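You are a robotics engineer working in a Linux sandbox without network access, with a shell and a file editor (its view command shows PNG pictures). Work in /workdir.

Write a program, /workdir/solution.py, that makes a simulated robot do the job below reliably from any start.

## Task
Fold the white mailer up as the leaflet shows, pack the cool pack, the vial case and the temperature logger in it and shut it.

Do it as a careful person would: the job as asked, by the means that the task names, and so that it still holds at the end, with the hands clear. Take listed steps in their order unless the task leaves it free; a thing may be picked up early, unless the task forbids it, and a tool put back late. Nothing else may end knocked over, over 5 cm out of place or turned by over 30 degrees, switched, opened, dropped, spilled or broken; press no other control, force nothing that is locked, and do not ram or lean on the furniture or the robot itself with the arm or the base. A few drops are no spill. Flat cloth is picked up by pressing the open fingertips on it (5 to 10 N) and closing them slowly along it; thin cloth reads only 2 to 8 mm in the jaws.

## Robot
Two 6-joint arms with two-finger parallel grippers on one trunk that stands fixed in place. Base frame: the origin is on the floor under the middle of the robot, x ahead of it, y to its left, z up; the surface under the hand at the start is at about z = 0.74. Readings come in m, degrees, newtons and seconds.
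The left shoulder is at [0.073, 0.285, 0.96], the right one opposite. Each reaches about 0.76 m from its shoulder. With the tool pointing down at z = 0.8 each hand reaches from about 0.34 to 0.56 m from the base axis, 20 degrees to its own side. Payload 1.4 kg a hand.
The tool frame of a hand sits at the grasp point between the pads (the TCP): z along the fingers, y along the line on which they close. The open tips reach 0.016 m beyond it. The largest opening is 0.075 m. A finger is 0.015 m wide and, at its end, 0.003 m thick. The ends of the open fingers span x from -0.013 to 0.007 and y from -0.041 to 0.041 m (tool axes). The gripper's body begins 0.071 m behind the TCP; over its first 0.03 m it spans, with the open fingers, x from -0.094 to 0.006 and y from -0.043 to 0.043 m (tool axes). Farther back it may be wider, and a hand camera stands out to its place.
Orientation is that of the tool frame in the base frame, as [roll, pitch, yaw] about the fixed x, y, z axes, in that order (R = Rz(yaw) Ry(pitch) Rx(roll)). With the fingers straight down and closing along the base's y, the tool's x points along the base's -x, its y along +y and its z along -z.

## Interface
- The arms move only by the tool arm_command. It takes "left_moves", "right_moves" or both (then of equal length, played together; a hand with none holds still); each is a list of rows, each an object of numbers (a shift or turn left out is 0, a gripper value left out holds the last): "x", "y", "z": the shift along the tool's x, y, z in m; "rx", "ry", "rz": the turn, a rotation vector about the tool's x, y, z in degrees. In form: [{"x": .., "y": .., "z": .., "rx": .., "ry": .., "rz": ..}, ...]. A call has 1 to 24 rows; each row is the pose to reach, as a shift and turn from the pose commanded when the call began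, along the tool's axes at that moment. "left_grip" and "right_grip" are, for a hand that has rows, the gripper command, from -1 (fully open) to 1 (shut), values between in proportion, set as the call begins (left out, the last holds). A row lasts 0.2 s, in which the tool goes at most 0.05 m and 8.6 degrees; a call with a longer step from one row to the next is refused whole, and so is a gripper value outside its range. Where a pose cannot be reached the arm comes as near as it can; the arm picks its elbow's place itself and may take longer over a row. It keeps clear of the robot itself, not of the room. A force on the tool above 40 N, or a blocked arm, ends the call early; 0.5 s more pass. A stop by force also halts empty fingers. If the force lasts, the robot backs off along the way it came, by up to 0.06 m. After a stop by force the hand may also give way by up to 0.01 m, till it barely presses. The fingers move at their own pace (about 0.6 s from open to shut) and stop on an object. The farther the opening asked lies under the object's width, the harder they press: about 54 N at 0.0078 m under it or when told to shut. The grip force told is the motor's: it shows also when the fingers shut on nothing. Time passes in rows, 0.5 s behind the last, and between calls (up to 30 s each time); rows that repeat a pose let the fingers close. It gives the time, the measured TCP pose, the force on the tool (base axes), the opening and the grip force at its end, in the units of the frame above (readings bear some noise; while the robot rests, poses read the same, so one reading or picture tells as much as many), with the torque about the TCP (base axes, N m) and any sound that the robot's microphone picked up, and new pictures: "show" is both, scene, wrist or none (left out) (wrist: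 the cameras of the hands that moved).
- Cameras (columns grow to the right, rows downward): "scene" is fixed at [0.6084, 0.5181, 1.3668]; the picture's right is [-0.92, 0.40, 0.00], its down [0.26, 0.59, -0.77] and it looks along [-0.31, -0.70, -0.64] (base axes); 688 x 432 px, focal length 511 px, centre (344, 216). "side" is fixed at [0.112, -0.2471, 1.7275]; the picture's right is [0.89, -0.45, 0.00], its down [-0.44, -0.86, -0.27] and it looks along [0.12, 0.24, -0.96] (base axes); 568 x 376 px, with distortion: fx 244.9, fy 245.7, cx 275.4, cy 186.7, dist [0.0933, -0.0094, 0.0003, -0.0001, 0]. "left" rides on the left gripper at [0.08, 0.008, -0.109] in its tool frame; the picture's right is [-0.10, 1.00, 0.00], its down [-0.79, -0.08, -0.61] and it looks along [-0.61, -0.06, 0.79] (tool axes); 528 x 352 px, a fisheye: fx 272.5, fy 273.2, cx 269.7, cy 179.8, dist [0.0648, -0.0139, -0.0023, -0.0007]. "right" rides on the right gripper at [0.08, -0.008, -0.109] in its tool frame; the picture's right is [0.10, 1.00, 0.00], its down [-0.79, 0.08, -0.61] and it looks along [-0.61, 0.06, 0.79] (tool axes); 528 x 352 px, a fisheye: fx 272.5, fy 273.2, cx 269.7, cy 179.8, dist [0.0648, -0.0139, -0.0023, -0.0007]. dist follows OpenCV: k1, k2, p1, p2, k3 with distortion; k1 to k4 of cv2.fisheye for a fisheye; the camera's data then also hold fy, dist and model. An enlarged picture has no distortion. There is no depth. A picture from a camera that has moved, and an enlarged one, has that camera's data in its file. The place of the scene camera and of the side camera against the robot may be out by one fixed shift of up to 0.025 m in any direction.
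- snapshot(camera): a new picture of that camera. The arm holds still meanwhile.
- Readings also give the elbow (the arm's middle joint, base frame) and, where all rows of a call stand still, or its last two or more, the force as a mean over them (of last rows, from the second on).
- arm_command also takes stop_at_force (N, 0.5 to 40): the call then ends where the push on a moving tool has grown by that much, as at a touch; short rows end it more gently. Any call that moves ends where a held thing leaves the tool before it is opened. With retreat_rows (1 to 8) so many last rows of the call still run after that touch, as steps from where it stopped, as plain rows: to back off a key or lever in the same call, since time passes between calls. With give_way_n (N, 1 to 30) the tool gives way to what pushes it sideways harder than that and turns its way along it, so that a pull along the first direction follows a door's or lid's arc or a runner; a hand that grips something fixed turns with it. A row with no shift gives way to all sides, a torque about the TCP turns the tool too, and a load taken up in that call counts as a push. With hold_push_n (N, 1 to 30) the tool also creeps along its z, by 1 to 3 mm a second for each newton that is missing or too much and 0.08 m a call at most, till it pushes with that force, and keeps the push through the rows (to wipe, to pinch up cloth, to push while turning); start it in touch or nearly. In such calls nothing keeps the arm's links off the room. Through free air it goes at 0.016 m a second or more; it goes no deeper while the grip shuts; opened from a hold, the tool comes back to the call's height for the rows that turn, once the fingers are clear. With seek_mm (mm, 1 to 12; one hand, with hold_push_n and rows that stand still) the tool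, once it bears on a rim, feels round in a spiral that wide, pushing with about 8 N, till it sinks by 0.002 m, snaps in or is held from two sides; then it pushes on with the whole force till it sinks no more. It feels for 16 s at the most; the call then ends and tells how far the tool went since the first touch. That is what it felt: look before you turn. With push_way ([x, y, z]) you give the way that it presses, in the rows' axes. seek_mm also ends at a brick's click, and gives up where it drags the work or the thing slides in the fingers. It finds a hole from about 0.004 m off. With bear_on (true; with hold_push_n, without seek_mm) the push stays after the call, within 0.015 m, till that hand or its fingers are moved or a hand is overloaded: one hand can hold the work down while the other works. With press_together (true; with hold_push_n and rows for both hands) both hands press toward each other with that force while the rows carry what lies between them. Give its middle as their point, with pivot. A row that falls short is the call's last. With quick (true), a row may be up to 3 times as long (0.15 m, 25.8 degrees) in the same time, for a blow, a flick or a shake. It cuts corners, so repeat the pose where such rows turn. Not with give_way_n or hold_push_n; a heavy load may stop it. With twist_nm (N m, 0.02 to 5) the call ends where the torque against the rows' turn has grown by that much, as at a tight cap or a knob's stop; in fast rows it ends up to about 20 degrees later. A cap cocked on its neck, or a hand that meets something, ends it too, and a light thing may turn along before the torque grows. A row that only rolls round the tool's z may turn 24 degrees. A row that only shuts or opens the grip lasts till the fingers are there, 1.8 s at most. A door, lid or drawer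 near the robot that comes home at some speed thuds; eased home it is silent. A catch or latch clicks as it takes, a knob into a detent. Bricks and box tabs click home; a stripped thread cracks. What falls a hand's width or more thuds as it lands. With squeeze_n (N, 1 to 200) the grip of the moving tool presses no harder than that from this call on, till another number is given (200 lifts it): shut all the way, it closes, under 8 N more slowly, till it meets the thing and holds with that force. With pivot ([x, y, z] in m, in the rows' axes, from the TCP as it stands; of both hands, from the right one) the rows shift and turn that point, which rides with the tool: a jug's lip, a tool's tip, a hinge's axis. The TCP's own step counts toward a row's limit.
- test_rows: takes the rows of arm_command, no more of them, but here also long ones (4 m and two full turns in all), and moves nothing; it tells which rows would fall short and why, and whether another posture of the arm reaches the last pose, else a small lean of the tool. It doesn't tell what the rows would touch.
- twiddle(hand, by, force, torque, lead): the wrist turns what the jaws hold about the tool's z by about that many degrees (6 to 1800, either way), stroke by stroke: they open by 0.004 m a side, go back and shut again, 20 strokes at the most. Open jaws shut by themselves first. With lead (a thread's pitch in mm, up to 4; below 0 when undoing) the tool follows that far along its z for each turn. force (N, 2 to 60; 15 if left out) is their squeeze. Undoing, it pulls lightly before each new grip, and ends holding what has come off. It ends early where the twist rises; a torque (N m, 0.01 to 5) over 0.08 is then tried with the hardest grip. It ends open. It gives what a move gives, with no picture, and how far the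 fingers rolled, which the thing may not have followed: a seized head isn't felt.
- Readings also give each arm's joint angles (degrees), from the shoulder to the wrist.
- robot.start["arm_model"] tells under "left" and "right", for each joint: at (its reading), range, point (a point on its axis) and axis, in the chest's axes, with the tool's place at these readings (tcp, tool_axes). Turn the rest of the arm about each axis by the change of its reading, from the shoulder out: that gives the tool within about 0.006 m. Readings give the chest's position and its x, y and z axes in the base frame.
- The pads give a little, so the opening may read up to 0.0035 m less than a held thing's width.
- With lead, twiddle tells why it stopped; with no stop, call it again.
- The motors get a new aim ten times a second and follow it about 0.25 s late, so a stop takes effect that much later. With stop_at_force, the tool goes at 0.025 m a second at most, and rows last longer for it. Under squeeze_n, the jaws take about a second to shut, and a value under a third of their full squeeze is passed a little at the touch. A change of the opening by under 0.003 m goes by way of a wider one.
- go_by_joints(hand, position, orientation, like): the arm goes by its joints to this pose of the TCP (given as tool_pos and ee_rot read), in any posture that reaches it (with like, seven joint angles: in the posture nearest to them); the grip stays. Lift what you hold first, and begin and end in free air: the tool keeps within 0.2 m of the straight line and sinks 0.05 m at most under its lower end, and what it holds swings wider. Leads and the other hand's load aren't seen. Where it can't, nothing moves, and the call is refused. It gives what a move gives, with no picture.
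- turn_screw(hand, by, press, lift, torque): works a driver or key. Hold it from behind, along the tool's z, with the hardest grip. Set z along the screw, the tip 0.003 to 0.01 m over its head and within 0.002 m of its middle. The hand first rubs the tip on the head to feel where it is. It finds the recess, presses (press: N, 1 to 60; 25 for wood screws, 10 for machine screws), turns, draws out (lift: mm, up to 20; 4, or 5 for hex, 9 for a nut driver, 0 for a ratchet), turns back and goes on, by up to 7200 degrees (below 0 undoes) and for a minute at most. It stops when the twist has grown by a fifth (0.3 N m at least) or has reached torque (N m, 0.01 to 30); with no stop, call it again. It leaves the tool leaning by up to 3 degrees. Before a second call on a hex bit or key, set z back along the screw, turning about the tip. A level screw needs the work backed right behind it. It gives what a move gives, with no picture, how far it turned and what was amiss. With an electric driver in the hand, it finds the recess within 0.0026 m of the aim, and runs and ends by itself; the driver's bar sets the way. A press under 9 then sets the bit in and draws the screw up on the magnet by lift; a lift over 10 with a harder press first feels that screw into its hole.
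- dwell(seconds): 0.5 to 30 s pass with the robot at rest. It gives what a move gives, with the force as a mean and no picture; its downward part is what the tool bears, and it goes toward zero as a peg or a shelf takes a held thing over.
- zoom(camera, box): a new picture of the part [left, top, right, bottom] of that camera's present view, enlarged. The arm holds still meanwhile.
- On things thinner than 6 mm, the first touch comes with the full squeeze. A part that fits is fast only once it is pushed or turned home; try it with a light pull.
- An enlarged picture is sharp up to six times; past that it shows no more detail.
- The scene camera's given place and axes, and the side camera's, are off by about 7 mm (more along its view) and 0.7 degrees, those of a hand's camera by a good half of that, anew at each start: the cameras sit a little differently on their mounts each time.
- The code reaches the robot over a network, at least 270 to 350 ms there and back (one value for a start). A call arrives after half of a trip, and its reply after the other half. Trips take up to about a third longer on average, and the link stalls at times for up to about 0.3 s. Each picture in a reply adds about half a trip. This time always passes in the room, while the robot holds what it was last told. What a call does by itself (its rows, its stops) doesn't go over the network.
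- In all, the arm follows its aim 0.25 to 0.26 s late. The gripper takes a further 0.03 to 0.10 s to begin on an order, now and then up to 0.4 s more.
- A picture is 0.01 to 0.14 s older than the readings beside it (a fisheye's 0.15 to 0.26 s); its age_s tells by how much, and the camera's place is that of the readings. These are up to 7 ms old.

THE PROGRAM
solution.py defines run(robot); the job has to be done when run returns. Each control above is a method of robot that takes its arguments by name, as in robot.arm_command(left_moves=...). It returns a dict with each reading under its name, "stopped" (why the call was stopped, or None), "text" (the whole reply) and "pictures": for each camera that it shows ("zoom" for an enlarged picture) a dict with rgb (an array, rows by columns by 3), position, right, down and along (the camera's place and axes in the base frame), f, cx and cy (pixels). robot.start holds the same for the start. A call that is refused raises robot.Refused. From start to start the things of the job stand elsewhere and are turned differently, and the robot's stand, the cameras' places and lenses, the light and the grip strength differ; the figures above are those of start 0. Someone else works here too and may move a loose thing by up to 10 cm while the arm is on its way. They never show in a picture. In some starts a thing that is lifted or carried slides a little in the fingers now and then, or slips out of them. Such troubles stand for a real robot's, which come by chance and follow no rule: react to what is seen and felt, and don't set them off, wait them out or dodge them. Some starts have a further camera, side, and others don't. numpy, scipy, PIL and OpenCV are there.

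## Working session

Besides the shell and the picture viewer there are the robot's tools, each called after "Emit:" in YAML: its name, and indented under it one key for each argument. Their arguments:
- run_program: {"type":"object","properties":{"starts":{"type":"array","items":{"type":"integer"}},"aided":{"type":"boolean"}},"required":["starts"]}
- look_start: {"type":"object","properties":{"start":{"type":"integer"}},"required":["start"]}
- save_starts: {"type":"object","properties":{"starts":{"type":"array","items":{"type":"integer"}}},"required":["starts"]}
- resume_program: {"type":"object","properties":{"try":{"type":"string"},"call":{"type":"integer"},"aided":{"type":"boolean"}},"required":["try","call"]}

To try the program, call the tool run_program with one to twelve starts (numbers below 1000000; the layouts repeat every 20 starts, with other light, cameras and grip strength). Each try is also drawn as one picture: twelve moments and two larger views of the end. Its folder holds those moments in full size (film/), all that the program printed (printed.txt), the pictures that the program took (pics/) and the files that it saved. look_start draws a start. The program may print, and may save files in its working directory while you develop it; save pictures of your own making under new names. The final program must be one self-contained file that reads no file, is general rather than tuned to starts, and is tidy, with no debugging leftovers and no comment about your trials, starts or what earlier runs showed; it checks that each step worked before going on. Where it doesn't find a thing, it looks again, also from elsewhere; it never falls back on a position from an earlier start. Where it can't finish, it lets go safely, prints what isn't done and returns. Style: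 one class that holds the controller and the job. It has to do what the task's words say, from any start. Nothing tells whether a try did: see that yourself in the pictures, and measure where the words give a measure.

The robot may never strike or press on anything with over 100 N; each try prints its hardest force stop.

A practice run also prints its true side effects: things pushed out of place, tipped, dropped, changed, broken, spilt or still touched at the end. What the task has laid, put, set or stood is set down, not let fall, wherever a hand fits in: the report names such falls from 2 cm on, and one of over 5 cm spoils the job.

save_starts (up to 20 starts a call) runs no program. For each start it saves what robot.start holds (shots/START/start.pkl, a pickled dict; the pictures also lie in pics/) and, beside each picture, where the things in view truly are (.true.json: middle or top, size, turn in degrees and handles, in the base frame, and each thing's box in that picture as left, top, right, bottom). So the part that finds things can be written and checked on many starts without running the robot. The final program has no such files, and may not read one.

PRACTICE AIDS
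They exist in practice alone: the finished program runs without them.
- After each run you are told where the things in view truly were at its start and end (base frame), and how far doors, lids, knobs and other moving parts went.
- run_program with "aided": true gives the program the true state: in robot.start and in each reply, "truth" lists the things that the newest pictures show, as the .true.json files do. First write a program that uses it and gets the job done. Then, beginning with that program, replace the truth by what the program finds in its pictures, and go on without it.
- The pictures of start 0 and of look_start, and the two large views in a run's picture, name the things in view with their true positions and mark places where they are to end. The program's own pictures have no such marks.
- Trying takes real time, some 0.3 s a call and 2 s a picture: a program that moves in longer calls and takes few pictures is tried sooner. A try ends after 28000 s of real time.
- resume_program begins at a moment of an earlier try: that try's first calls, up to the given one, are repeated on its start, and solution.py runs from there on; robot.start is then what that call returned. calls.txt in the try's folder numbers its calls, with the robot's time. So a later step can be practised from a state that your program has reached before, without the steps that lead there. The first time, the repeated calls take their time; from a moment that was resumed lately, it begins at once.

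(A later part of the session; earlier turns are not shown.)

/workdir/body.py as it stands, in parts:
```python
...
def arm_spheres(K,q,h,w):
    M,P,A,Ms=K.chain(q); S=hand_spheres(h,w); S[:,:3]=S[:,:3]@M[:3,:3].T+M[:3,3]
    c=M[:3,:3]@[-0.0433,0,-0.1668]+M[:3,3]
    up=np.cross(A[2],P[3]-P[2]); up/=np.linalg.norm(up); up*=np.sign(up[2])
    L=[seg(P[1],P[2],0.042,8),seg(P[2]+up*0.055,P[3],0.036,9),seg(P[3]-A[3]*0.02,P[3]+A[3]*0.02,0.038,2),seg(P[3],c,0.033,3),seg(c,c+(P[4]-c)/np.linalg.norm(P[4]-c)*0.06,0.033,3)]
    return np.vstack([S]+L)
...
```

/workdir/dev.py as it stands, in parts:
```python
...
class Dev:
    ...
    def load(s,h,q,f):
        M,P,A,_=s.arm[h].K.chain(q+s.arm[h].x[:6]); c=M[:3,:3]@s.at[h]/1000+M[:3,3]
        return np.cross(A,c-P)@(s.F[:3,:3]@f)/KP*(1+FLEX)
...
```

Emit:
run_program:
  starts: [9,0,15]
  aided: true

```text
start 9: the program ran to its end; ended at 858 s after 363 calls; force stops 2, the hardest at 40 N; side effects: none; picture: runs/053_start9/film.png
truly, at the start (base frame, m): white mailer middle [0.355, 0.002, 0.741], turned -94.0 degrees; cool pack middle [0.512, 0.362, 0.748], turned 169.0 degrees; white mailer inside top [0.359, 0.002, 0.743], turned -94.0 degrees; vial case middle [0.294, -0.297, 0.749], turned 171.0 degrees; temperature logger middle [0.497, -0.34, 0.748], turned 153.0 degrees; white mailer left front ear middle [0.284, 0.12, 0.741], turned to -0.0 degrees (shut 90.0, open 0.0); white mailer left outer wall middle [0.364, 0.125, 0.741], turned to -0.0 degrees (shut 90.0, open 0.0); white mailer left wall top middle [0.367, 0.157, 0.741], turned to -0.0 degrees (shut 90.0, open 0.0); white mailer left inner wall middle [0.369, 0.189, 0.741], turned to -0.0 degrees (shut 90.0, open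 0.0); white mailer front wall middle [0.275, 0.008, 0.741], turned to 0.0 degrees (shut 90.0, open 0.0); white mailer right wall top middle [0.344, -0.153, 0.741], turned to -0.0 degrees (shut 90.0, open 0.0); white mailer right inner wall middle [0.342, -0.185, 0.741], turned to -0.0 degrees (shut 90.0, open 0.0); white mailer right outer wall middle [0.346, -0.121, 0.741], turned to -0.0 degrees (shut 90.0, open 0.0); white mailer right front ear middle [0.268, -0.104, 0.741], turned to -0.0 degrees (shut 90.0, open 0.0); white mailer left back ear middle [0.443, 0.108, 0.741], turned to 0.0 degrees (shut 90.0, open 0.0); white mailer right back ear middle [0.427, -0.116, 0.741], turned to 0.0 degrees (shut 90.0, open 0.0)
truly, at the end (base frame, m): white mailer middle [0.42, -0.017, 0.741], turned -101.0 degrees; cool pack middle [0.448, 0.409, 0.748], turned 106.0 degrees; white mailer inside top [0.423, -0.018, 0.743], turned -101.0 degrees; vial case middle [0.294, -0.297, 0.749], turned 171.0 degrees; temperature logger middle [0.459, -0.4, 0.748], turned 75.0 degrees; white mailer right lid wing middle [0.464, -0.131, 0.85], turned to 10.4 degrees (shut 90.0, open 0.0); white mailer left inner wall middle [0.439, 0.084, 0.806], turned to 68.6 degrees (shut 90.0, open 0.0); white mailer left wall top middle [0.443, 0.11, 0.792], turned to 36.5 degrees (shut 90.0, open 0.0); white mailer left front ear middle [0.408, 0.077, 0.77], turned to 89.8 degrees (shut 90.0, open 0.0); white mailer right front ear middle [0.374, -0.102, 0.77], turned to 85.2 degrees (shut 90.0, open 0.0); white mailer right back ear middle [0.436, -0.112, 0.773], turned to 89.5 degrees (shut 90.0, open 0.0); white mailer left outer wall middle [0.44, 0.092, 0.765], turned to 52.3 degrees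 (shut 90.0, open 0.0); white mailer left lid wing middle [0.506, 0.072, 0.849], turned to 0.0 degrees (shut 90.0, open 0.0); white mailer left back ear middle [0.469, 0.066, 0.773], turned to 86.7 degrees (shut 90.0, open 0.0); white mailer right outer wall middle [0.397, -0.138, 0.742], turned to 0.9 degrees (shut 90.0, open 0.0); white mailer front wall middle [0.369, -0.008, 0.771], turned to 90.0 degrees (shut 90.0, open 0.0)
truly, parts that move: white mailer left front ear turns from 90 (shut) to 0 (open) degrees: -0 at the start, -77.1 to 165.1 on the way, 89.8 at the end; white mailer left outer wall turns from 90 (shut) to 0 (open) degrees: -0 at the start, -0.2 to 91.2 on the way, 52.3 at the end; white mailer left wall top turns from 90 (shut) to 0 (open) degrees: -0 at the start, -0.1 to 66.2 on the way, 36.5 at the end; white mailer left inner wall turns from 90 (shut) to 0 (open) degrees: -0 at the start, -0 to 117.8 on the way, 68.6 at the end; white mailer front wall turns from 90 (shut) to 0 (open) degrees: 0 at the start, 0 to 160.9 on the way, 90 at the end; white mailer right wall top turns from 90 (shut) to 0 (open) degrees: -0 at the start, -0 to 9.3 on the way, 1.4 at the end; white mailer right inner wall turns from 90 (shut) to 0 (open) degrees: -0 at the start, -0 to 39.7 on the way, 14.7 at the end; white mailer right outer wall turns from 90 (shut) to 0 (open) degrees: -0 at the start, -0.9 to 2 on the way, 0.9 at the end
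Trying again for a locked left side: stopped in row 3 (left hand): the force on the tool passed its limit at 40 N (the readings are from after the stop); the commanded pose is now the measured one
Trying again for a locked left side: stopped in row 3 (left hand): the force on the tool passed its limit at 40 N (the readings are from after the stop); the commanded pose is now the measured one

start 0: the program ran to its end; ended at 293 s after 149 calls; force stops 0; side effects: none; picture: runs/053_start0/film.png
truly, at the start (base frame, m): white mailer middle [0.287, -0.175, 0.741], turned -57.0 degrees; cool pack middle [0.294, 0.214, 0.748], turned -73.0 degrees; white mailer inside top [0.29, -0.173, 0.743], turned -57.0 degrees; vial case middle [0.481, -0.347, 0.749], turned -109.0 degrees; temperature logger middle [0.321, -0.45, 0.748], turned -161.0 degrees; white mailer left back ear middle [0.291, -0.037, 0.741], turned to 0.0 degrees (shut 90.0, open 0.0); white mailer left lid wing middle [0.364, 0.0, 0.741], turned to 0.0 degrees (shut 90.0, open 0.0); white mailer left wall top middle [0.201, -0.044, 0.741], turned to -0.0 degrees (shut 90.0, open 0.0); white mailer left outer wall middle [0.219, -0.072, 0.741], turned to -0.0 degrees (shut 90.0, open 0.0); white mailer left inner wall middle [0.184, -0.018, 0.741], turned to -0.0 degrees (shut 90.0, open 0.0); white mailer back wall middle [0.354, -0.13, 0.741], turned to -0.0 degrees (shut 90.0, open 0.0); white mailer right inner wall middle [0.39, -0.332, 0.741], turned to -0.0 degrees (shut 90.0, open 0.0); white mailer right front ear middle [0.282, -0.313, 0.741], turned to -0.0 degrees (shut 90.0, open 0.0); white mailer right wall top middle [0.372, -0.305, 0.741], turned to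 -0.0 degrees (shut 90.0, open 0.0); white mailer lid middle [0.421, -0.087, 0.741], turned to -0.0 degrees (shut 90.0, open 0.0); white mailer left front ear middle [0.158, -0.124, 0.741], turned to -0.0 degrees (shut 90.0, open 0.0)
truly, at the end (base frame, m): white mailer middle [0.287, -0.175, 0.741], turned -57.0 degrees; cool pack middle [0.301, 0.329, 0.748], turned -82.0 degrees; white mailer inside top [0.29, -0.173, 0.743], turned -57.0 degrees; vial case middle [0.449, -0.455, 0.749], turned -112.0 degrees; temperature logger middle [0.321, -0.45, 0.748], turned -161.0 degrees; blue plug middle [0.318, 0.44, 0.747], turned -90.0 degrees; red plug middle [0.24, 0.44, 0.747], turned -90.0 degrees; white mailer right outer wall middle [0.354, -0.278, 0.741], turned to -0.0 degrees (shut 90.0, open 0.0); green plug middle [0.279, 0.49, 0.747], turned -90.0 degrees; white mailer right wall top middle [0.372, -0.305, 0.741], turned to -0.0 degrees (shut 90.0, open 0.0); white mailer right front ear middle [0.282, -0.313, 0.741], turned to -0.0 degrees (shut 90.0, open 0.0); white mailer right inner wall middle [0.39, -0.332, 0.741], turned to -0.0 degrees (shut 90.0, open 0.0); yellow plug middle [0.162, 0.44, 0.747], turned -90.0 degrees; white mailer right back ear middle [0.415, -0.225, 0.741], turned to 0.0 degrees (shut 90.0, open 0.0); white plug middle [0.201, 0.49, 0.747], turned -90.0 degrees; white mailer front wall middle [0.219, -0.219, 0.741], turned to 0.0 degrees (shut 90.0, open 0.0)
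truly, parts that move: white mailer left back ear turns from 90 (shut) to 0 (open) degrees: 0 at the start, 0 to 0 on the way, 0 at the end; white mailer left lid wing turns from 90 (shut) to 0 (open) degrees: 0 at the start, 0 to 0 on the way, 0 at the end; white mailer left wall top turns from 90 (shut) to 0 (open) degrees: -0 at the start, -0 to -0 on the way, -0 at the end; white mailer left outer wall turns from 90 (shut) to 0 (open) degrees: -0 at the start, -0 to -0 on the way, -0 at the end; white mailer left inner wall turns from 90 (shut) to 0 (open) degrees: -0 at the start, -0 to -0 on the way, -0 at the end; white mailer back wall turns from 90 (shut) to 0 (open) degrees: -0 at the start, -0 to -0 on the way, -0 at the end; white mailer right inner wall turns from 90 (shut) to 0 (open) degrees: -0 at the start, -0 to -0 on the way, -0 at the end; white mailer right front ear turns from 90 (shut) to 0 (open) degrees: -0 at the start, -0 to -0 on the way, -0 at the end

start 15: the program ran to its end; ended at 884 s after 374 calls; force stops 0; side effects: sm box right side is still touched; sm box right inner is still touched; sm box front is still touched; picture: runs/053_start15/film.png
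truly, at the start (base frame, m): white mailer middle [0.471, 0.053, 0.741], turned -63.0 degrees; cool pack middle [0.456, 0.352, 0.748], turned 37.0 degrees; white mailer inside top [0.474, 0.055, 0.743], turned -63.0 degrees; vial case middle [0.47, -0.372, 0.749], turned -80.0 degrees; temperature logger middle [0.498, -0.268, 0.748], turned 9.0 degrees; white mailer left front ear middle [0.349, 0.118, 0.741], turned to -0.0 degrees (shut 90.0, open 0.0); white mailer left outer wall middle [0.415, 0.163, 0.741], turned to -0.0 degrees (shut 90.0, open 0.0); white mailer left wall top middle [0.4, 0.192, 0.741], turned to -0.0 degrees (shut 90.0, open 0.0); white mailer left inner wall middle [0.386, 0.221, 0.741], turned to -0.0 degrees (shut 90.0, open 0.0); white mailer front wall middle [0.399, 0.017, 0.741], turned to 0.0 degrees (shut 90.0, open 0.0); white mailer left back ear middle [0.491, 0.19, 0.741], turned to 0.0 degrees (shut 90.0, open 0.0); white mailer back wall middle [0.543, 0.09, 0.741], turned to -0.0 degrees (shut 90.0, open 0.0); white mailer right front ear middle [0.45, -0.083, 0.741], turned to -0.0 degrees (shut 90.0, open 0.0); white mailer left lid wing middle [0.567, 0.218, 0.741], turned to 0.0 degrees (shut 90.0, open 0.0); white mailer right outer wall middle [0.526, -0.056, 0.741], turned to -0.0 degrees (shut 90.0, open 0.0); white mailer lid middle [0.614, 0.126, 0.741], turned to -0.0 degrees (shut 90.0, open 0.0)
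truly, at the end (base frame, m): white mailer middle [0.415, 0.009, 0.741], turned -88.0 degrees; cool pack middle [0.467, 0.409, 0.748], turned -74.0 degrees; white mailer inside top [0.419, 0.009, 0.743], turned -88.0 degrees; vial case middle [0.46, -0.403, 0.749], turned -105.0 degrees; temperature logger middle [0.553, -0.354, 0.748], turned -97.0 degrees; white mailer right inner wall middle [0.418, -0.077, 0.773], turned to 103.1 degrees (shut 90.0, open 0.0); white mailer right outer wall middle [0.418, -0.084, 0.771], turned to 90.4 degrees (shut 90.0, open 0.0); white mailer left front ear middle [0.383, 0.098, 0.77], turned to 89.4 degrees (shut 90.0, open 0.0); white mailer right wall top middle [0.418, -0.08, 0.801], turned to 77.2 degrees (shut 90.0, open 0.0); white mailer left outer wall middle [0.412, 0.103, 0.771], turned to 89.5 degrees (shut 90.0, open 0.0); white mailer right back ear middle [0.449, -0.08, 0.771], turned to 90.0 degrees (shut 90.0, open 0.0); white mailer left inner wall middle [0.412, 0.096, 0.772], turned to 92.6 degrees (shut 90.0, open 0.0); white mailer right front ear middle [0.389, -0.082, 0.77], turned to 90.0 degrees (shut 90.0, open 0.0); white mailer left wall top middle [0.412, 0.099, 0.801], turned to 86.7 degrees (shut 90.0, open 0.0); white mailer left back ear middle [0.444, 0.1, 0.771], turned to 89.4 degrees (shut 90.0, open 0.0); white mailer right lid wing middle [0.474, -0.092, 0.851], turned to 10.8 degrees (shut 90.0, open 0.0)
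truly, parts that move: white mailer left front ear turns from 90 (shut) to 0 (open) degrees: -0 at the start, -77.1 to 164.9 on the way, 89.4 at the end; white mailer left outer wall turns from 90 (shut) to 0 (open) degrees: -0 at the start, -0.2 to 90.5 on the way, 89.5 at the end; white mailer left wall top turns from 90 (shut) to 0 (open) degrees: -0 at the start, -0 to 96.8 on the way, 86.7 at the end; white mailer left inner wall turns from 90 (shut) to 0 (open) degrees: -0 at the start, -0 to 110.4 on the way, 92.6 at the end; white mailer front wall turns from 90 (shut) to 0 (open) degrees: 0 at the start, 0 to 161 on the way, 89.9 at the end; white mailer left back ear turns from 90 (shut) to 0 (open) degrees: 0 at the start, -55.9 to 172 on the way, 89.4 at the end; white mailer back wall turns from 90 (shut) to 0 (open) degrees: -0 at the start, -0.1 to 156.5 on the way, 85.5 at the end; white mailer right front ear turns from 90 (shut) to 0 (open) degrees: -0 at the start, -77.1 to 164.1 on the way, 90 at the end
Trying again for a locked right side: the right hand fell short of its pose
```

```bash
cd /workdir; grep -E '^==|look |clear_h|Error|heard' runs/053_start9/log.txt | grep -v '^== .* end' | grep -v '^== .* look' | cut -c1-260
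```

```text
  look [353.9  -1.2  -4.9] err [-0.7  0.  -0.1] sh 0.98 1s
  look [355.8  -0.6  -3.8] err [-0.5  0.4  0. ] sh 0.98 1s
== 43 prepare t=115.5 real=123
  look [355.4  -3.4  -4.1] err [-0.3  0.   0. ] sh 0.98 4s Rw=8
  look [357.4  -1.9  -3. ] err [-0.4  0.2 -0.1] sh 0.98 0s Rw=8
  look [352.7  -5.5  -6.4] err [-0.7 -0.2  0.2] sh 0.91 4s B=43 tuck=0/-3? Rw=11
== 77 lift_lid t=199.1 real=199
  look [401.2   0.9  -1.7] err [-0.6 -0.1  0.1] sh 0.89 2s B=38 tuck=-1 Rw=10 amiss ['tuck']
  look [400.    0.4  -2. ] err [-0.2 -0.6  0. ] sh 0.88 1s F=7 B=38 tuck=-1/-3? Rw=10
  look [400.5  -5.6  -0.7] err [-0.5  0.2  0.1] sh 0.89 3s F=7 B=38 tuck=-1 Li=16 Rw=10 amiss ['tuck']
  look [400.3  -6.3  -0.8] err [-0.6  0.   0.1] sh 0.89 2s F=7 B=38 tuck=-1 Li=16 Rw=10 Ri=17 amiss ['tuck']
== 119 pry_walls t=292.7 real=279
  look [401.1  -6.7  -0.7] err [-0.8  0.4  0.1] sh 0.76 10s F=90 B=38 Lfe=-39 Li=16 Rfe=-39 Rw=10 Ri=17 amiss ['tuck', 'Lfe']
  look [401.3  -7.5  -1.1] err [-0.4 -0.2 -0. ] sh 0.74 14s F=80 B=93 Lfe=-40 Lbe=-32 Li=16 Rfe=-39 Rbe=-31 Rw=8 Ri=16 amiss ['B', 'lid', 'Lfe']
== 170 raise_walls t=405.1 real=393
  look [402.2  -7.7  -1.1] err [-0.2 -0.3  0. ] sh 0.79 13s F=83 B=78 Lfe=-40 Lbe=-32 Li=16 Rfe=84 Rbe=88 Rw=11 Ri=16 amiss ['Lfe']
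  look [400.7  -5.9  -0.1] err [-1.4  0.2  0.1] sh 0.78 6s F=91 B=84 Lfe=91 Lbe=87 Li=16 Rfe=83 Rbe=88 Rw=11 Ri=16
== 251 turn_ears t=597.3 real=606
  clear_hands stopped in row 3 (left hand): the force on the tool passed its limit at 40 N (the readings are from after the stop); the commanded pose is now the measured one
266 clear_hands:1201 l [  1.6 218.4  12.4] e[-0.2 -2.9  4.6] w19 | Li=18 Lo=2 dp[ 2.2  2.  -0.1]
267 clear_hands:1203 l [ -7.3 244.9  67.5] e[-2.8 -1.5 -5.6] w20 | Li=17 dp[2.1 2.2 0. ]
268 clear_hands:1201 r [ 1.7 88.8 13.6] e[-2.8  1.1 -1.4] w22 | Rfe=85 dp[2.1 2.2 0. ]
269 clear_hands:1203 r [-12.7  91.6  85. ] e[-2.9  3.8 -6.4] w22 |  dp[2.1 2.2 0. ]
  look [402.8  -4.5  -0.2] err [-0.3 -0.4  0. ] sh 0.78 7s F=91 B=84 Lfe=91 Lbe=87 Li=17 Rfe=83 Rbe=88 Rw=11 Ri=16
  look [416.6 -17.1 -10.6] err [-1.3  0.2  0.1] sh 0.72 10s F=91 B=83 Lfe=91 Lbe=87 Lo=54/51 Lt=-0/20 Li=33/17 Rfe=84 Rbe=89 Rw=11 Ri=16 amiss ['Lo']
  clear_hands stopped in row 3 (left hand): the force on the tool passed its limit at 40 N (the readings are from after the stop); the commanded pose is now the measured one
322 clear_hands:1201 l [  4.6 216.3  13.2] e[ 0.5 -0.6  3.1] w20 |  
323 clear_hands:1203 l [ -4.  241.7  68.6] e[-1.2  0.1 -7.1] w20 |  
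324 clear_hands:1201 r [-1.5 89.4 12.5] e[-1.9  0.4 -0.7] w22 | Rfe=85 Rbe=90 
325 clear_hands:1203 r [-16.   91.3  82.9] e[-2.6  2.3 -6.9] w22 |  
  look [416.9 -18.4 -10.9] err [-0.6 -0.8  0.1] sh 0.71 7s F=91 B=81 Lfe=90 Lbe=87 Lo=53 Lt=0/20 Li=33/17 Rfe=85 Rbe=89 Rw=11 Ri=16 amiss ['Lo']
  look [417.2 -21.5 -11.3] err [-1.3  0.2  0.3] sh 0.70 16s F=91 B=80 Lfe=90 Lbe=87 Lo=53 Lt=2/36 Li=103/69 Rfe=85 Rbe=89 Rw=12 Ri=16 amiss ['Lo', 'Rfe']
    raise RuntimeError(f"gave up on {goal}")
RuntimeError: gave up on a locked left side
```

```bash
cd /workdir; grep -E '^==|look |clear_h|Error|heard' runs/053_start15/log.txt | grep -v '^== .* end' | grep -v '^== .* look'| cut -c1-260; tail -22 runs/053_start15/log.txt | cut -c1-200
```

```text
  clear_hands None
22 clear_hands:1201 l [120.3 276.9  71.3] e[-2.9 -0.1  0.6] w75 |  
23 clear_hands:1203 l [124.8 276.9 145. ] e[-2.  -0.7 -5.4] w75 |  
  look [455.2  51.3  26.8] err [-0.2 -0.9 -0.1] sh 0.97 0s
  look [389.4   6.9   9.1] err [-0.  -0.4 -0.2] sh 0.98 1s
  look [362.3  -0.5  -0.2] err [ 0.2 -0.1  0. ] sh 0.93 0s
== 69 prepare t=178.3 real=174
  look [359.6   0.4  -0.4] err [-0.1 -0.2 -0. ] sh 0.93 5s Rw=10
  look [357.6  -3.5  -3.2] err [-0.   0.1  0.2] sh 0.85 3s B=44 tuck=0/-4? Rw=13
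== 98 lift_lid t=250.5 real=239
  look [413.7   0.9   0.4] err [-0.2 -0.1  0.1] sh 0.90 2s B=39 tuck=-0/-4? Rw=13 amiss ['tuck']
  look [407.8   1.   -0.1] err [ 0.5 -1.3 -0.1] sh 0.91 2s B=38 tuck=-1/-4? Rw=13 amiss ['tuck']
  look [416.6   0.5   0.4] err [-0.4  0.1  0.2] sh 0.90 0s B=38 tuck=-1/-4? Rw=13
  look [418.    0.    0.4] err [ 0.3 -0.9  0.1] sh 0.90 2s F=5 B=38 tuck=1/-4? Rw=12 amiss ['tuck']
  look [404.3   0.7  -0.3] err [-0.4 -0.1  0.1] sh 0.89 2s F=6 B=38 tuck=2/-4? Rw=12 amiss ['tuck']
  look [404.8  -5.8   0.5] err [-0.4 -0.5 -0.1] sh 0.90 2s F=6 B=38 tuck=-0/-4? Li=15 Rw=13 amiss ['tuck']
  look [405.   -6.4   0.6] err [-0.2 -0.4 -0. ] sh 0.89 2s F=6 B=38 tuck=-1/-4? Li=15 Rw=13 amiss ['tuck']
  look [406.   -1.    0.1] err [-0.2 -0.6  0.1] sh 0.89 2s F=6 B=38 tuck=-1/-4? Li=14 Rw=13 Ri=16 amiss ['tuck']
== 175 pry_walls t=429.7 real=381
  look [406.6  -0.6   0.4] err [-0.1 -0.3  0.1] sh 0.78 12s F=90 B=38 tuck=-3 Lfe=-39 Li=14 Rfe=-39 Rw=13 Ri=16 amiss ['tuck', 'Lfe']
  look [398.2   0.2  -0.2] err [-0.2 -0.1 -0.2] sh 0.81 1s F=90 B=38 tuck=-3 Lfe=-39 Li=14 Rfe=-39 Rw=13 Ri=16 amiss ['Lfe']
  look [397.   -0.8  -0.8] err [ 0.  -0.5  0.2] sh 0.73 16s F=80 B=92 Lfe=-40 Lbe=-28 Li=14 Rfe=-38 Rbe=-29 Rw=12 Ri=16 amiss ['base', 'Lfe']
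== 230 raise_walls t=553.7 real=511
  look [397.8  -1.3  -0.9] err [-0.8 -0.3  0.1] sh 0.83 9s F=83 B=76 Lfe=-39 Lbe=-29 Li=14 Rfe=85 Rbe=91 Rw=12 Ri=16 amiss ['Lfe']
  look [397.1  -0.3   0.2] err [-0.9 -0.3 -0.1] sh 0.81 9s F=91 B=83 Lfe=86 Lbe=89 Li=14 Rfe=85 Rbe=88 Rw=12 Ri=16
== 312 turn_ears t=740.6 real=748
342 fold_side:1538 l [16.  85.  24.9] e[-2.   0.7  2.2] F[ 0.  0. -6.] w16 g25 | Li=94 Lt=87 dp[ 2.8 -0.  -1.2] heard: click
  look [399.6  -0.9  -0.7] err [-0.7 -0.3 -0.1] sh 0.71 17s F=91 B=85 Lfe=87/89 Lbe=108/90 Lo=89 Lt=87 Li=97/93 Rfe=85 Rbe=90 Rw=11 Ri=16 amiss ['Lfe', 'Lo']
  clear_hands the right hand fell short of its pose
374 clear_hands:1201 l [-33.7  99.9  20. ] e[-23.7  14.7 -21. ] w29 |  dp[-2.3 10.3  2.6] left hand out of reach, approached as far as the arm can: row 1 (row 1: the arm would meet the other arm; short by 0.024 m and 5.0 degrees)
    raise RuntimeError(stopped or f"the {short[0]} hand fell short of its pose")
RuntimeError: the right hand fell short of its pose
    self.clear_hands()
  File "/workdir/devwrap.py", line 108, in clear_hands
    s.log('  clear_hands',sys.exc_info()[1]); super().clear_hands()
  File "/workdir/main.py", line 1201, in clear_hands
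    raise RuntimeError(stopped or f"the {short[0]} hand fell short of its pose")
RuntimeError: the left hand fell short of its pose
    ~~~~~~~~~~~~^^^^^^^^^^^^^^^^^^^^^^^^^^^^^^^^^^^^^^^^^^^^^^^^^^^^^^^^^^^^^^^^^^^^^^^^^^^^^^^^^
                 self.holding, self.fold_side, hand)
                 ^^^^^^^^^^^^^^^^^^^^^^^^^^^^^^^^^^^
  File "/workdir/main.py", line 1640, in achieve
    self.clear_hands()
    ~~~~~~~~~~~~~~~~^^
  File "/workdir/devwrap.py", line 108, in clear_hands
    s.log('  clear_hands',sys.exc_info()[1]); super().clear_hands()
                                              ~~~~~~~~~~~~~~~~~~~^^
  File "/workdir/main.py", line 1201, in clear_hands
    self.move(hand, self.shifted(hand, 0 * UP), width=min(OPEN, self.opening(hand) + 20), hold=2,
    ~~~~~~~~~^^^^^^^^^^^^^^^^^^^^^^^^^^^^^^^^^^^^^^^^^^^^^^^^^^^^^^^^^^^^^^^^^^^^^^^^^^^^^^^^^^^^
              squeeze_n=200)
              ^^^^^^^^^^^^^^
  File "/workdir/main.py", line 865, in move
    self.play({hand: path}, None if width is None else {hand: width}, **options)
    ~~~~~~~~~^^^^^^^^^^^^^^^^^^^^^^^^^^^^^^^^^^^^^^^^^^^^^^^^^^^^^^^^^^^^^^^^^^^
  File "/workdir/main.py", line 862, in play
    raise RuntimeError(stopped or f"the {short[0]} hand fell short of its pose")
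RuntimeError: the left hand fell short of its pose

== 374 end t=883.5 real=947
```

```bash
cd /workdir; sed -n 8,62p runs/053_start0/log.txt | cut -c1-170; tail -8 runs/053_start0/log.txt
```

```text
  left [-0.2  0.  -0.4  1.5  1.2 -1.6] [ 1.3  0.4 -0.9] [ 0.  0. -0.] [ 0.7  1.7 -5.2] [-0.2  0.1  0. ] 0.04 rms [1.2 0.8 0.8 0.3] tips [0.2 0.  0.1 0.3]
  right [ 0.3 -0.1  0.2 -2.8 -0.3 -0.5] [-1.3 -0.4  1.6] [-0.  -0.5  0. ] [ 1.6  3.5 -0.1] [-0.3 -0.2  0. ] 0.1 rms [1.  1.2 0.8 0.3] tips [0.  0.  0.1 0.1]
place [ 287.7 -173.4   33.5] true [ 286.6 -175.    33.3] 3.5s
  item cool pack [292.9 215.4  17.2] err [-0.3 -0.3 -0.1]
  item vial case [ 482.9 -347.3  161.7] err [ 0.  -2.9  0.4]
  item temperature logger [ 322.8 -451.1  109.5] err [-0.6 -2.9  0.2]
near 165.0 far 555.0 left 400.0
8 pick:1090 l [293.7 348.7 158. ] e[-0.4 -0.3 -2. ] w75 |  
9 travel:1064 r [ 67.1 248.6  70.8] e[ 0.5 -4.3 -0.4] w75 |  
  item vial case [ 483.9 -345.8  161.4] err [ 1.  -1.4  0.2]
10 pick:1102 r [ 68.7 250.5  36.3] e[ 0.5 -1.6  2. ] w62 |  
11 pick:1103 r [ 68.4 250.5   8.1] e[ 0.2 -1.6  1.9] w62 |  
12 pick:1104 r [ 67.4 250.8   6.6] e[-0.8 -1.4  0.4] w36 g16 |  
13 pick:1107 r [ 65.7 248.5  28.2] e[-2.5 -3.7 -6.1] w36 g17 |  
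14 park:1189 r [-17.6 322.8  32.3] e[-1.4 -4.4 -1.9] w36 g16 |  
15 set_down:1126 r [-16.4 325.1  19.8] e[-0.2 -2.   1.5] w36 g16 |  
16 set_down:1127 r [-17.6 323.5   6.8] e[-1.4 -3.7  0.5] F[ 0. -0. -2.] w36 g16 |  
17 release:1118 r [-16.7 325.5   6.8] e[-0.5 -1.7  0.6] w62 |  
18 release:1119 r [-16.1 326.1  65.7] e[ 0.1 -1.1 -5.5] w62 |  
19 park:1192 r [-15.9 327.   66.6] e[ 0.3 -0.1 -4.7] w74 |  
  item vial case [ 454.1 -452.4  158.8] err [2.7 0.3 0.5]
20 pick:1090 r [-16.2 115.1 158. ] e[-0.9 -2.6 -2. ] w74 |  
21 travel:1064 l [221.3 322.1  66.5] e[ 2.1  1.  -1.5] w75 |  
  item cool pack [283.4 211.   16.9] err [36.9 25.5 -0.3]
22 pick:1102 l [211.7 323.4  29.6] e[ 2.9  0.7 -1.4] w70 |  
23 pick:1103 l [210.2 322.3   3.7] e[ 1.4 -0.4  0.7] w70 |  
24 pick:1104 l [209.7 322.7   2.5] e[ 1.  -0.  -0.5] |  
25 release:1118 l [209.5 322.5   2.5] e[ 0.7 -0.3 -0.5] w75 |  
26 release:1119 l [207.1 325.9  65.7] e[-1.7  3.2 -2.3] w75 |  
27 pick:1090 r [-16.1 115.2 158.4] e[-0.8 -2.6 -1.6] w74 |  
28 travel:1064 l [207.4 325.6  65.6] e[-1.4  2.8 -2.4] w75 |  
  item cool pack [244.1 186.5  16.9] err [-2.3  1.  -0.4]
29 pick:1090 r [-16.1 115.2 158.4] e[-0.8 -2.6 -1.6] w74 |  
30 pick:1090 r [-16.1 115.2 158.4] e[-0.8 -2.6 -1.6] w74 |  
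31 travel:1064 l [164.6 327.5  70.5] e[2.1 3.5 1.2] w75 |  
  item cool pack [243.5 185.8  17.1] err [-3.   0.3 -0.1]
32 pick:1102 l [164.2 322.9  32.9] e[ 2.6 -0.9  0.5] w70 |  
33 pick:1103 l [163.5 323.8   6.4] e[ 1.9 -0.   2. ] w70 |  
34 pick:1104 l [163.1 323.9   5.3] e[1.5 0.1 1. ] w44 g17 |  
35 pick:1107 l [162.1 324.8  31.2] e[ 0.5  1.  -1.1] w44 g17 |  
36 park:1189 l [283.9 409.4  35.7] e[ 2.4 -2.   3.3] w44 g16 |  
37 set_down:1126 l [284.3 408.7  18.6] e[ 2.8 -2.7  2.2] w44 g16 |  
38 set_down:1127 l [284.7 408.5   4.5] e[ 3.2 -2.8  0.1] F[ 0.  0. -2.] w44 g16 |  
39 release:1118 l [282.6 410.2   4.2] e[ 1.  -1.2 -0.2] w70 |  
40 release:1119 l [281.2 411.8  67. ] e[-0.3  0.5 -2.4] w70 |  
41 park:1192 l [280.8 411.1  67. ] e[-0.7 -0.2 -2.4] w75 |  
  item cool pack [299.8 324.7   5.5] err [-2.9  4.  -0.7]
42 pick:1090 r [-15.5 115.1 158.8] e[-0.1 -2.6 -1.2] w74 |  
43 travel:1064 l [285.6 407.2  67.2] e[ 0.3 -1.1 -0.8] w75 |  
  item cool pack [301.2 324.1   5.9] err [-1.6  3.4 -0.4]
44 pick:1102 l [287.8 404.4  34.6] e[ 1.6 -2.7  3.6] w70 |  
45 pick:1103 l [288.2 404.7   4.7] e[ 2.  -2.4  1.7] w70 |  
46 pick:1104 l [287.1 406.3   2.9] e[ 0.8 -0.9 -0.1] w44 g16 |  
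47 pick:1107 l [286.3 406.8  28.9] e[ 0.1 -0.4 -2.1] w44 g16 |  
48 park:1189 l [285.3 415.   29.7] e[ 1.1 -0.5 -1.3] w44 g16 |  
  File "/workdir/main.py", line 1657, in prepare
    self.make_room(flat)
    ~~~~~~~~~~~~~~^^^^^^
  File "/workdir/main.py", line 1219, in make_room
    raise RuntimeError("the things can't be moved out of the way")
RuntimeError: the things can't be moved out of the way

== 149 end t=292.9 real=259
```

```bash
cd /workdir; awk '$1+0>=252 && $1+0<=362' runs/053_start9/log.txt | cut -c1-190 | sed -n '1,15p;20,48p'; grep -n "^26[0-6]\." runs/053_start9/calls.txt | cut -c1-200
```

```text
252 holding:1335 l [-73.1 246.4 150.4] e[-3.1 -3.6  0.4] |  
253 right_wall:1304 r [27.4 71.5 34.3] e[ 1.4 -0.5  3.6] w36 |  
254 right_wall:1305 r [26.7 88.4 31.7] e[ 0.7 -0.1  1.1] w3 g13 |  
255 right_wall:1306 r [26.8 86.1 32.1] e[ 4.8 -2.4  5.7] F[ 0. -0. -7.] w3 g14 | B=88 
256 right_wall:1307 r [28.6 88.2 32. ] e[ 5.1 -0.3  3.8] w3 g14 | B=87 dp[ 1.7  2.2 -0.2]
257 right_wall:1308 r [25.3 88.  28.8] e[ 1.8 -0.5  0.6] w36 |  dp[ 1.7  2.2 -0.2]
258 right_wall:1309 r [23.  73.6 75.4] e[-0.5  1.6 -2.8] w36 |  dp[ 1.7  2.2 -0.2]
259 hold:1322 r [  2.2  69.9 109.4] e[-0.8 -0.1  1.6] w40 |  dp[ 1.7  2.2 -0.2]
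260 hold:1323 r [ 4.7 68.2 18.3] e[ 1.7 -1.8  3.5] w40 | Rw=10 B=85 dp[1.6 1.9 0. ]
261 hold:1324 r [ 3.4 87.7 14.9] e[ 0.4 -0.8  0.1] w2 g32 | Rfe=90 dp[ 1.7  2.4 -0.2]
262 hold:1325 r [ 4.  87.1 14.3] e[ 1.  -1.4 -0.5] F[  0.  -0. -14.] w2 g32 |  dp[1.1 2.4 0. ]
263 raise_side:1494 l [ -0.1 237.2  61.6] e[-0.1  0.3  0.8] |  dp[1.1 2.4 0. ]
264 raise_side:1495 l [ -1.9 232.8   8. ] e[-1.9 -0.3 -0.7] |  dp[ 1.2  2.4 -0.1]
265 raise_side:1496 l [  0.1 221.4   8.3] e[ 0.1 14.3  4.6] | Li=16 Lt=2 dp[ 3.2  2.6 -0.1] stopped in row 3 (left hand): the force on the tool passed its limit at 40 N (the readings are fro
266 clear_hands:1201 l [  1.6 218.4  12.4] e[-0.2 -2.9  4.6] w19 | Li=18 Lo=2 dp[ 2.2  2.  -0.1]
271 holding:1335 l [-71.4 246.1 148.4] e[-1.4 -3.9 -1.6] |  
272 right_wall:1304 r [22.  71.2 30.4] e[-3.7 -0.8  0. ] w36 |  
273 right_wall:1305 r [21.1 90.  27.6] e[-4.7  1.5 -2.8] w2 g15 |  
274 right_wall:1306 r [22.2 88.5 30.1] e[ 0.1 -0.   3.7] F[ 0. -0. -7.] w2 g15 | B=84 F=93 
275 right_wall:1307 r [23.7 89.2 31.5] e[0.2 0.7 3.3] w3 g15 | B=82 F=90 
276 right_wall:1308 r [19.9 88.6 27.8] e[-3.6  0.1 -0.3] w36 |  
277 right_wall:1309 r [17.3 73.2 72.1] e[-6.2  1.2 -6.1] w36 |  
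278 hold:1322 r [ -1.1  69.4 105.7] e[-4.1 -0.6 -2.1] w39 |  
279 hold:1323 r [-0.5 70.  14.6] e[-3.5  0.  -0.2] w39 |  
280 hold:1324 r [-2.8 89.2 11.8] e[-5.8  0.7 -3. ] w2 g32 | Rfe=90 
281 hold:1325 r [-2.1 88.4 11.7] e[-5.1 -0.1 -3.1] F[  0.  -0. -14.] w2 g31 |  
282 raise_side:1494 l [ -0.3 236.   58. ] e[-0.3 -0.9 -2.8] |  
283 raise_side:1495 l [ -1.9 232.8   5.1] e[-1.9 -0.2 -3.6] |  
284 raise_side:1496 l [  4.9 215.2   3. ] e[ 4.9  8.1 -0.7] |  
285 raise_side:1498 l [  8.8 173.5  61.8] e[-1.2  1.3 -6.1] F[ 0.  -0.6  0.8] | Li=30 Lt=10 Lo=24 
286 raise_side:1500 l [ 11.  150.6  78.8] e[ 1.   0.8 -2.3] F[ 0.  -0.8  0.6] w63 | Li=32 Lo=42 
287 raise_side:1501 l [19.8 97.6 71.1] e[ 1.8  1.6 -2.3] F[ 0. -2.  0.] w63 | Lt=6 Lo=90 Lbe=90 Li=18 
288 fold_side:1528 l [20.6 96.4 69.5] e[ 2.6  6.6 -7.2] F[ 0.  -5.4 -4.5] w63 | Lt=9 Rbe=91 Lbe=93 Lfe=101 
289 fold_side:1528 l [21.6 94.6 70.3] e[ 3.6  9.1 -3.4] F[ 0.  -4.4 -5.6] w64 | Lt=10 Lbe=96 Lfe=110 dp[-0.7 -0.9 -1.9]
290 fold_side:1528 l [27.  90.9 70.3] e[ 9.  10.2  0.4] F[-0.  -3.  -5.6] w64 | Rfe=93 Rbe=94 dp[ 1.6 -4.2 -3.4]
291 fold_side:1528 l [31.9 87.7 71. ] e[13.9 10.5  6.9] F[-0.  -1.9 -6.4] w64 | Rfe=94 Rbe=96 Lfe=111 dp[ 3.8 -6.5 -4.7]
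292 fold_side:1528 l [35.8 84.8 70.9] e[17.8  9.3 12.3] F[ 0.  -0.6 -6.9] w64 |  dp[ 6.3 -8.6 -6.2]
293 fold_side:1528 l [39.5 83.8 71.7] e[21.5  9.1 17.4] F[-0.   0.6 -6.9] w64 | Rbe=97 dp[ 7.5 -9.6 -7.1]
294 fold_side:1533 l [50.6 73.2 71.6] e[32.6 18.8 18.7] F[ 0.  -1.9 -2.3] w49 | Rfe=98 Lt=13 Rbe=101 Lbe=98 Lfe=113 F=91 dp[ 13.7 -18.8 -10.8]
295 fold_side:1533 l [54.1 70.4 71.9] e[36.1 15.4 26.4] F[-0.  -1.6 -2. ] w44 |  dp[ 15.7 -21.1 -12.1]
296 fold_side:1533 l [54.2 69.  72.5] e[36.2 10.9 38.6] F[-0.  -1.5 -1.3] w39 | Lt=17 Rbe=102 dp[ 15.7 -21.1 -12.1]
297 fold_side:1535 l [38.8 84.5 39.8] e[20.8 -1.3 16. ] | Lt=10 Lfe=94 Lbe=91 Li=23 dp[ 18.3 -21.7 -13.4]
298 fold_side:1538 l [38.3 90.1 39. ] e[20.3  4.8 16.1] | Lt=14 Li=26 dp[ 18.3 -21.7 -13.4]
299 fold_side:1538 l [37.9 95.1 40.7] e[19.9 10.4 17.9] F[ 0.  0. -4.] | Rfe=99 Lt=23 Li=27 B=83 dp[ 18.2 -21.6 -13.4]
```

```bash
cd /workdir; awk '$1+0>=313 && $1+0<=374' runs/053_start15/log.txt | cut -c1-230 | sed -n '7,62p'
```

```text
319 right_wall:1309 r [20.7 75.5 75.3] e[-2.8  3.5 -2.9] w36 |  dp[ 1.5  1.5 -0.4]
320 hold:1322 r [  2.1  69.9 110.1] e[-0.9 -0.1  2.3] w40 |  dp[ 1.5  1.5 -0.4]
321 hold:1323 r [ 2.2 69.  20. ] e[-0.8 -1.   5.2] w40 |  
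322 hold:1324 r [ 2.  87.7 17.7] e[-1.  -0.8  2.9] w2 g30 | Rfe=91 dp[ 1.5  1.8 -0.4]
323 hold:1325 r [ 2.3 86.3 17.1] e[-0.7 -2.2  2.2] F[  0.  -0. -14.] w2 g30 |  dp[ 1.5  1.8 -0.4]
324 raise_side:1494 l [ -0.5 237.1  62.9] e[-0.5  0.1  2. ] |  dp[ 1.5  1.8 -0.4]
325 raise_side:1495 l [ -1.  232.4   9.9] e[-1.  -0.6  1.2] |  dp[ 1.4  1.9 -0.3]
326 raise_side:1496 l [  0.  208.9   3.2] e[ 0.   1.8 -0.5] |  dp[ 1.4  1.9 -0.3]
327 raise_side:1498 l [  8.9 174.7  65.8] e[-1.1  2.6 -2.1] F[-0.  -0.6  0.8] | Li=28 Lt=9 Lo=25 dp[ 1.6  1.9 -0.5]
328 raise_side:1500 l [ 10.9 150.5  82.7] e[0.9 0.7 1.7] F[-0.  -0.8  0.6] w64 | Lo=45 dp[ 1.6  1.9 -0.5]
329 raise_side:1501 l [17.1 94.2 79.4] e[-0.9 -1.8  6.1] F[ 0. -2.  0.] w64 | Lt=6 Lo=90 Li=19 Lfe=90 dp[ 1.9  1.7 -0.6]
330 fold_side:1528 l [16.9 89.2 77.7] e[-1.1 -0.6  1.1] F[-0.  -5.4 -4.5] w64 | Lt=16 Li=28 dp[ 1.9  1.7 -0.6]
331 fold_side:1528 l [16.7 86.4 76. ] e[-1.3  0.8  2.3] F[ 0.  -4.4 -5.6] w64 | Lt=29 dp[ 1.9  1.7 -0.6]
332 fold_side:1528 l [15.2 78.2 72.9] e[-2.8 -2.4  3.1] F[-0.  -3.  -5.6] w64 | Lt=55 dp[ 1.9  1.7 -0.6]
333 fold_side:1528 l [12.  75.9 58. ] e[-6.  -1.3 -6. ] F[ 0.  -1.9 -6.4] w64 | Lo=89 Lt=96 Li=30 dp[ 1.9  1.7 -0.6]
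334 fold_side:1528 l [ 9.8 75.2 50.8] e[-8.2 -0.4 -7.8] F[-0.  -0.6 -6.9] w64 g2 | Li=42 dp[ 1.9  1.7 -0.6]
335 fold_side:1528 l [ 5.8 78.3 40.8] e[-12.2   3.6 -13.5] F[ 0.   0.6 -6.9] w64 | Li=60 dp[ 1.9  1.7 -0.6]
336 fold_side:1533 l [ 5.7 53.1 48.1] e[-12.3  -1.2  -4.7] F[ 0.  -1.9 -2.3] w50 | Li=41 Lt=81 Lo=85 Lbe=89 dp[ 1.6  1.6 -0.5]
337 fold_side:1533 l [ 7.4 55.9 39.1] e[-10.6   0.9  -6.5] F[-0.  -1.6 -2. ] w43 | Li=46 Lo=87 Lt=87 dp[ 1.9  1.6 -0.5]
338 fold_side:1533 l [ 9.4 57.1 31.2] e[-8.6 -1.  -2.6] F[ 0.  -1.5 -1.3] w40 | Lo=89 Lt=94 dp[ 1.8  1.7 -0.5]
339 fold_side:1535 l [15.6 83.1 23.9] e[-2.4 -2.6  0.1] w20 g20 | Li=75 Lt=89 dp[ 2.2  1.3 -0.9]
340 fold_side:1538 l [15.9 87.6 24.7] e[-2.1  2.3  1.8] w9 g21 | Li=110 Lt=70 dp[ 2.9  1.3 -1.2]
341 fold_side:1538 l [16.4 84.8 25.1] e[-1.6 -0.   2.3] F[ 0.  0. -4.] w11 g28 | Li=102 Lo=90 Lt=78 Lbe=90 dp[ 3.2  0.7 -1.5]
342 fold_side:1538 l [16.  85.  24.9] e[-2.   0.7  2.2] F[ 0.  0. -6.] w16 g25 | Li=94 Lt=87 dp[ 2.8 -0.  -1.2] heard: click
343 fold_side:1538 l [17.1 86.7 23.2] e[-0.9  1.4  0.4] w9 g22 |  dp[ 2.9 -0.3 -1.2]
344 fold_side:1539 l [17.1 86.7 23.2] e[-0.9  1.4  0.4] w35 |  dp[ 3.2 -0.3 -1.5]
345 retire:1341 l [-71.3 249.8 149.9] e[-1.3 -0.2 -0.1] w35 |  dp[ 2.9 -0.2 -1.3]
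346 let_go:1328 r [ 1.9 89.5 17.2] e[-1.1  1.   2.3] w2 g30 |  dp[ 2.9 -0.2 -1.3]
347 let_go:1330 r [ 1.9 88.5 17.3] e[-1.1  0.   2.5] w40 | Rfe=85 dp[ 3.5 -0.5 -1. ]
348 retire:1341 r [-71.9 249.1 149.5] e[-1.9 -0.9 -0.5] w40 |  dp[ 3.2 -0.3 -0.9]
349 look:1004 l [-44.5 117.1 148.3] e[-1.   3.1 -1. ] w75 r [-45.7 114.7 150.4] e[-1.3  1.   1.2] w75 |  dp[ 3.2 -0.3 -0.9]
350 holding:1335 r [-71.8 248.2 151.2] e[-1.8 -1.8  1.2] |  
351 hold:1322 l [-12.3  72.6 108.4] e[-2.3  2.6  0.4] w40 |  
352 hold:1323 l [-8.3 69.1 45.4] e[ 1.7 -0.9  4.4] w40 |  
353 hold:1324 l [-8.9 84.7 43.6] e[ 1.1 -0.5  2.6] w9 g28 |  
354 hold:1325 l [-8.3 83.1 43.1] e[ 1.7 -2.1  2.1] F[  0.   0. -14.] w9 g28 |  
355 raise_side:1494 r [ -0.4 237.2  63.9] e[-0.4  0.2  3.1] |  
356 raise_side:1495 r [ -2.3 231.6  11.1] e[-2.3 -1.4  2.5] |  
357 raise_side:1496 r [ -1.8 208.7   4.1] e[-1.8  1.6  0.4] |  
358 raise_side:1498 r [  7.9 173.7  67.7] e[-2.1  1.5 -0.2] F[-0.  -0.6  0.8] | Ri=29 Rt=10 Ro=24 
359 raise_side:1500 r [  8.6 149.1  84.5] e[-1.4 -0.7  3.5] F[ 0.  -0.8  0.6] w64 | Ri=30 Ro=43 
360 raise_side:1501 r [16.2 93.  79.7] e[-1.8 -2.9  6.4] F[ 0. -2.  0.] w64 | Rt=7 Ro=90 Ri=21 Rfe=90 
361 fold_side:1528 r [16.3 89.6 78.4] e[-1.7 -0.1  1.7] F[ 0.  -5.4 -4.5] w64 | Rt=13 Ri=28 
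362 fold_side:1528 r [16.3 86.9 76.7] e[-1.7  1.4  2.9] F[-0.  -4.4 -5.6] w64 | Rt=22 Ri=31 
363 fold_side:1528 r [14.9 79.  72.3] e[-3.1 -1.6  2.5] F[-0.  -3.  -5.6] w64 | Rt=52 
364 fold_side:1528 r [11.7 76.5 58.7] e[-6.3 -0.7 -5.4] F[-0.  -1.9 -6.4] w64 | Ro=88 Rt=93 Rbe=89 Ri=30 
365 fold_side:1528 r [ 9.1 75.6 50.7] e[-8.9  0.  -7.9] F[-0.  -0.6 -6.9] w64 | Rt=97 Ri=42 
366 fold_side:1528 r [ 5.9 77.7 41.9] e[-12.1   3.  -12.4] F[ 0.   0.6 -6.9] w64 | Ro=89 Ri=58 
367 fold_side:1533 r [ 6.  52.8 49.1] e[-12.   -1.5  -3.8] F[ 0.  -1.9 -2.3] w50 | Ri=39 Rt=82 Ro=85 
368 fold_side:1533 r [ 6.3 55.2 41.4] e[-11.7   0.2  -4.2] F[ 0.  -1.6 -2. ] w44 | Ri=42 Rt=87 Ro=89 
369 fold_side:1533 r [ 9.  56.7 32.9] e[-9.  -1.4 -1. ] F[ 0.  -1.5 -1.3] w40 | Ri=44 Ro=90 Rt=94 
370 fold_side:1535 r [14.5 83.  27.2] e[-3.5 -2.8  3.4] w19 g22 | Ri=78 Ro=89 Rt=87 
371 fold_side:1538 r [14.  80.6 27.6] e[-4.  -4.7  4.8] w18 g21 | Ri=83 Rt=83 
372 fold_side:1538 r [15.4 85.4 27.4] e[-2.6  0.7  4.6] F[ 0. -0. -4.] w11 g22 | Ri=110 Ro=90 Rt=70 dp[1.7 0.6 0.7]
373 fold_side:1538 r [16.3 84.8 26.9] e[-1.7  0.5  4.2] F[ 0. -0. -6.] w14 g28 | Ri=103 Rt=77 dp[2.1 0.9 1. ] right hand out of reach, approached as far as the arm can: row 2 (row 2: the arm would meet the other arm; short by 0.00
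374 clear_hands:1201 l [-33.7  99.9  20. ] e[-23.7  14.7 -21. ] w29 |  dp[-2.3 10.3  2.6] left hand out of reach, approached as far as the arm can: row 1 (row 1: the arm would meet the other arm; short by 0.024 m and 5.0 degrees)
```

```bash
cd /workdir; grep "^373" runs/053_start15/log.txt | cut -c200-500; cat > k4.py <<'E'
import pickle,check; from check import *
D=pickle.load(open('runs/053_start15/data.pkl','rb'))
last={}
for n,h,sent,read,*_ in D:
    last[h]=(sent,read)
    if n in (341,342,371,372,373):
        for k in (0,1):
            A=body.arm_spheres(KK['left'],last['left'][k],'left',40*0)*1000;B=body.arm_spheres(KK['right'],last['right'][k],'right',0)*1000
            G=np.linalg.norm(A[:,None,:3]-B[None,:,:3],axis=2)-A[:,None,3]-B[None,:,3]; i,j=np.unravel_index(G.argmin(),G.shape)
            print(n,k,round(G.min()),i-len(A),j-len(B),A[i].round(),B[j].round())
E
python3 k4.py
```

```text
et the other arm; short by 0.004 m and 3.0 degrees)
341 0 40 -1 -1 [371.  25. 948.  33.] [400. -70. 912.  33.]
341 1 28 -1 -1 [375.  27. 966.  33.] [413. -59. 960.  33.]
342 0 16 -1 -1 [370.   2. 934.  33.] [400. -70. 912.  33.]
342 1 10 -1 -1 [376.   6. 959.  33.] [413. -59. 960.  33.]
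371 0 55 -1 -1 [372.  57. 942.  33.] [390. -61. 963.  33.]
371 1 48 -1 -1 [385.  49. 991.  33.] [387. -62. 969.  33.]
372 0 28 -1 -1 [372.  57. 942.  33.] [386. -36. 943.  33.]
372 1 24 -1 -1 [385.  49. 991.  33.] [390. -37. 963.  33.]
373 0 7 -1 -1 [372.  57. 942.  33.] [385. -14. 929.  33.]
373 1 15 -1 -1 [385.  49. 991.  33.] [391. -26. 959.  33.]
```

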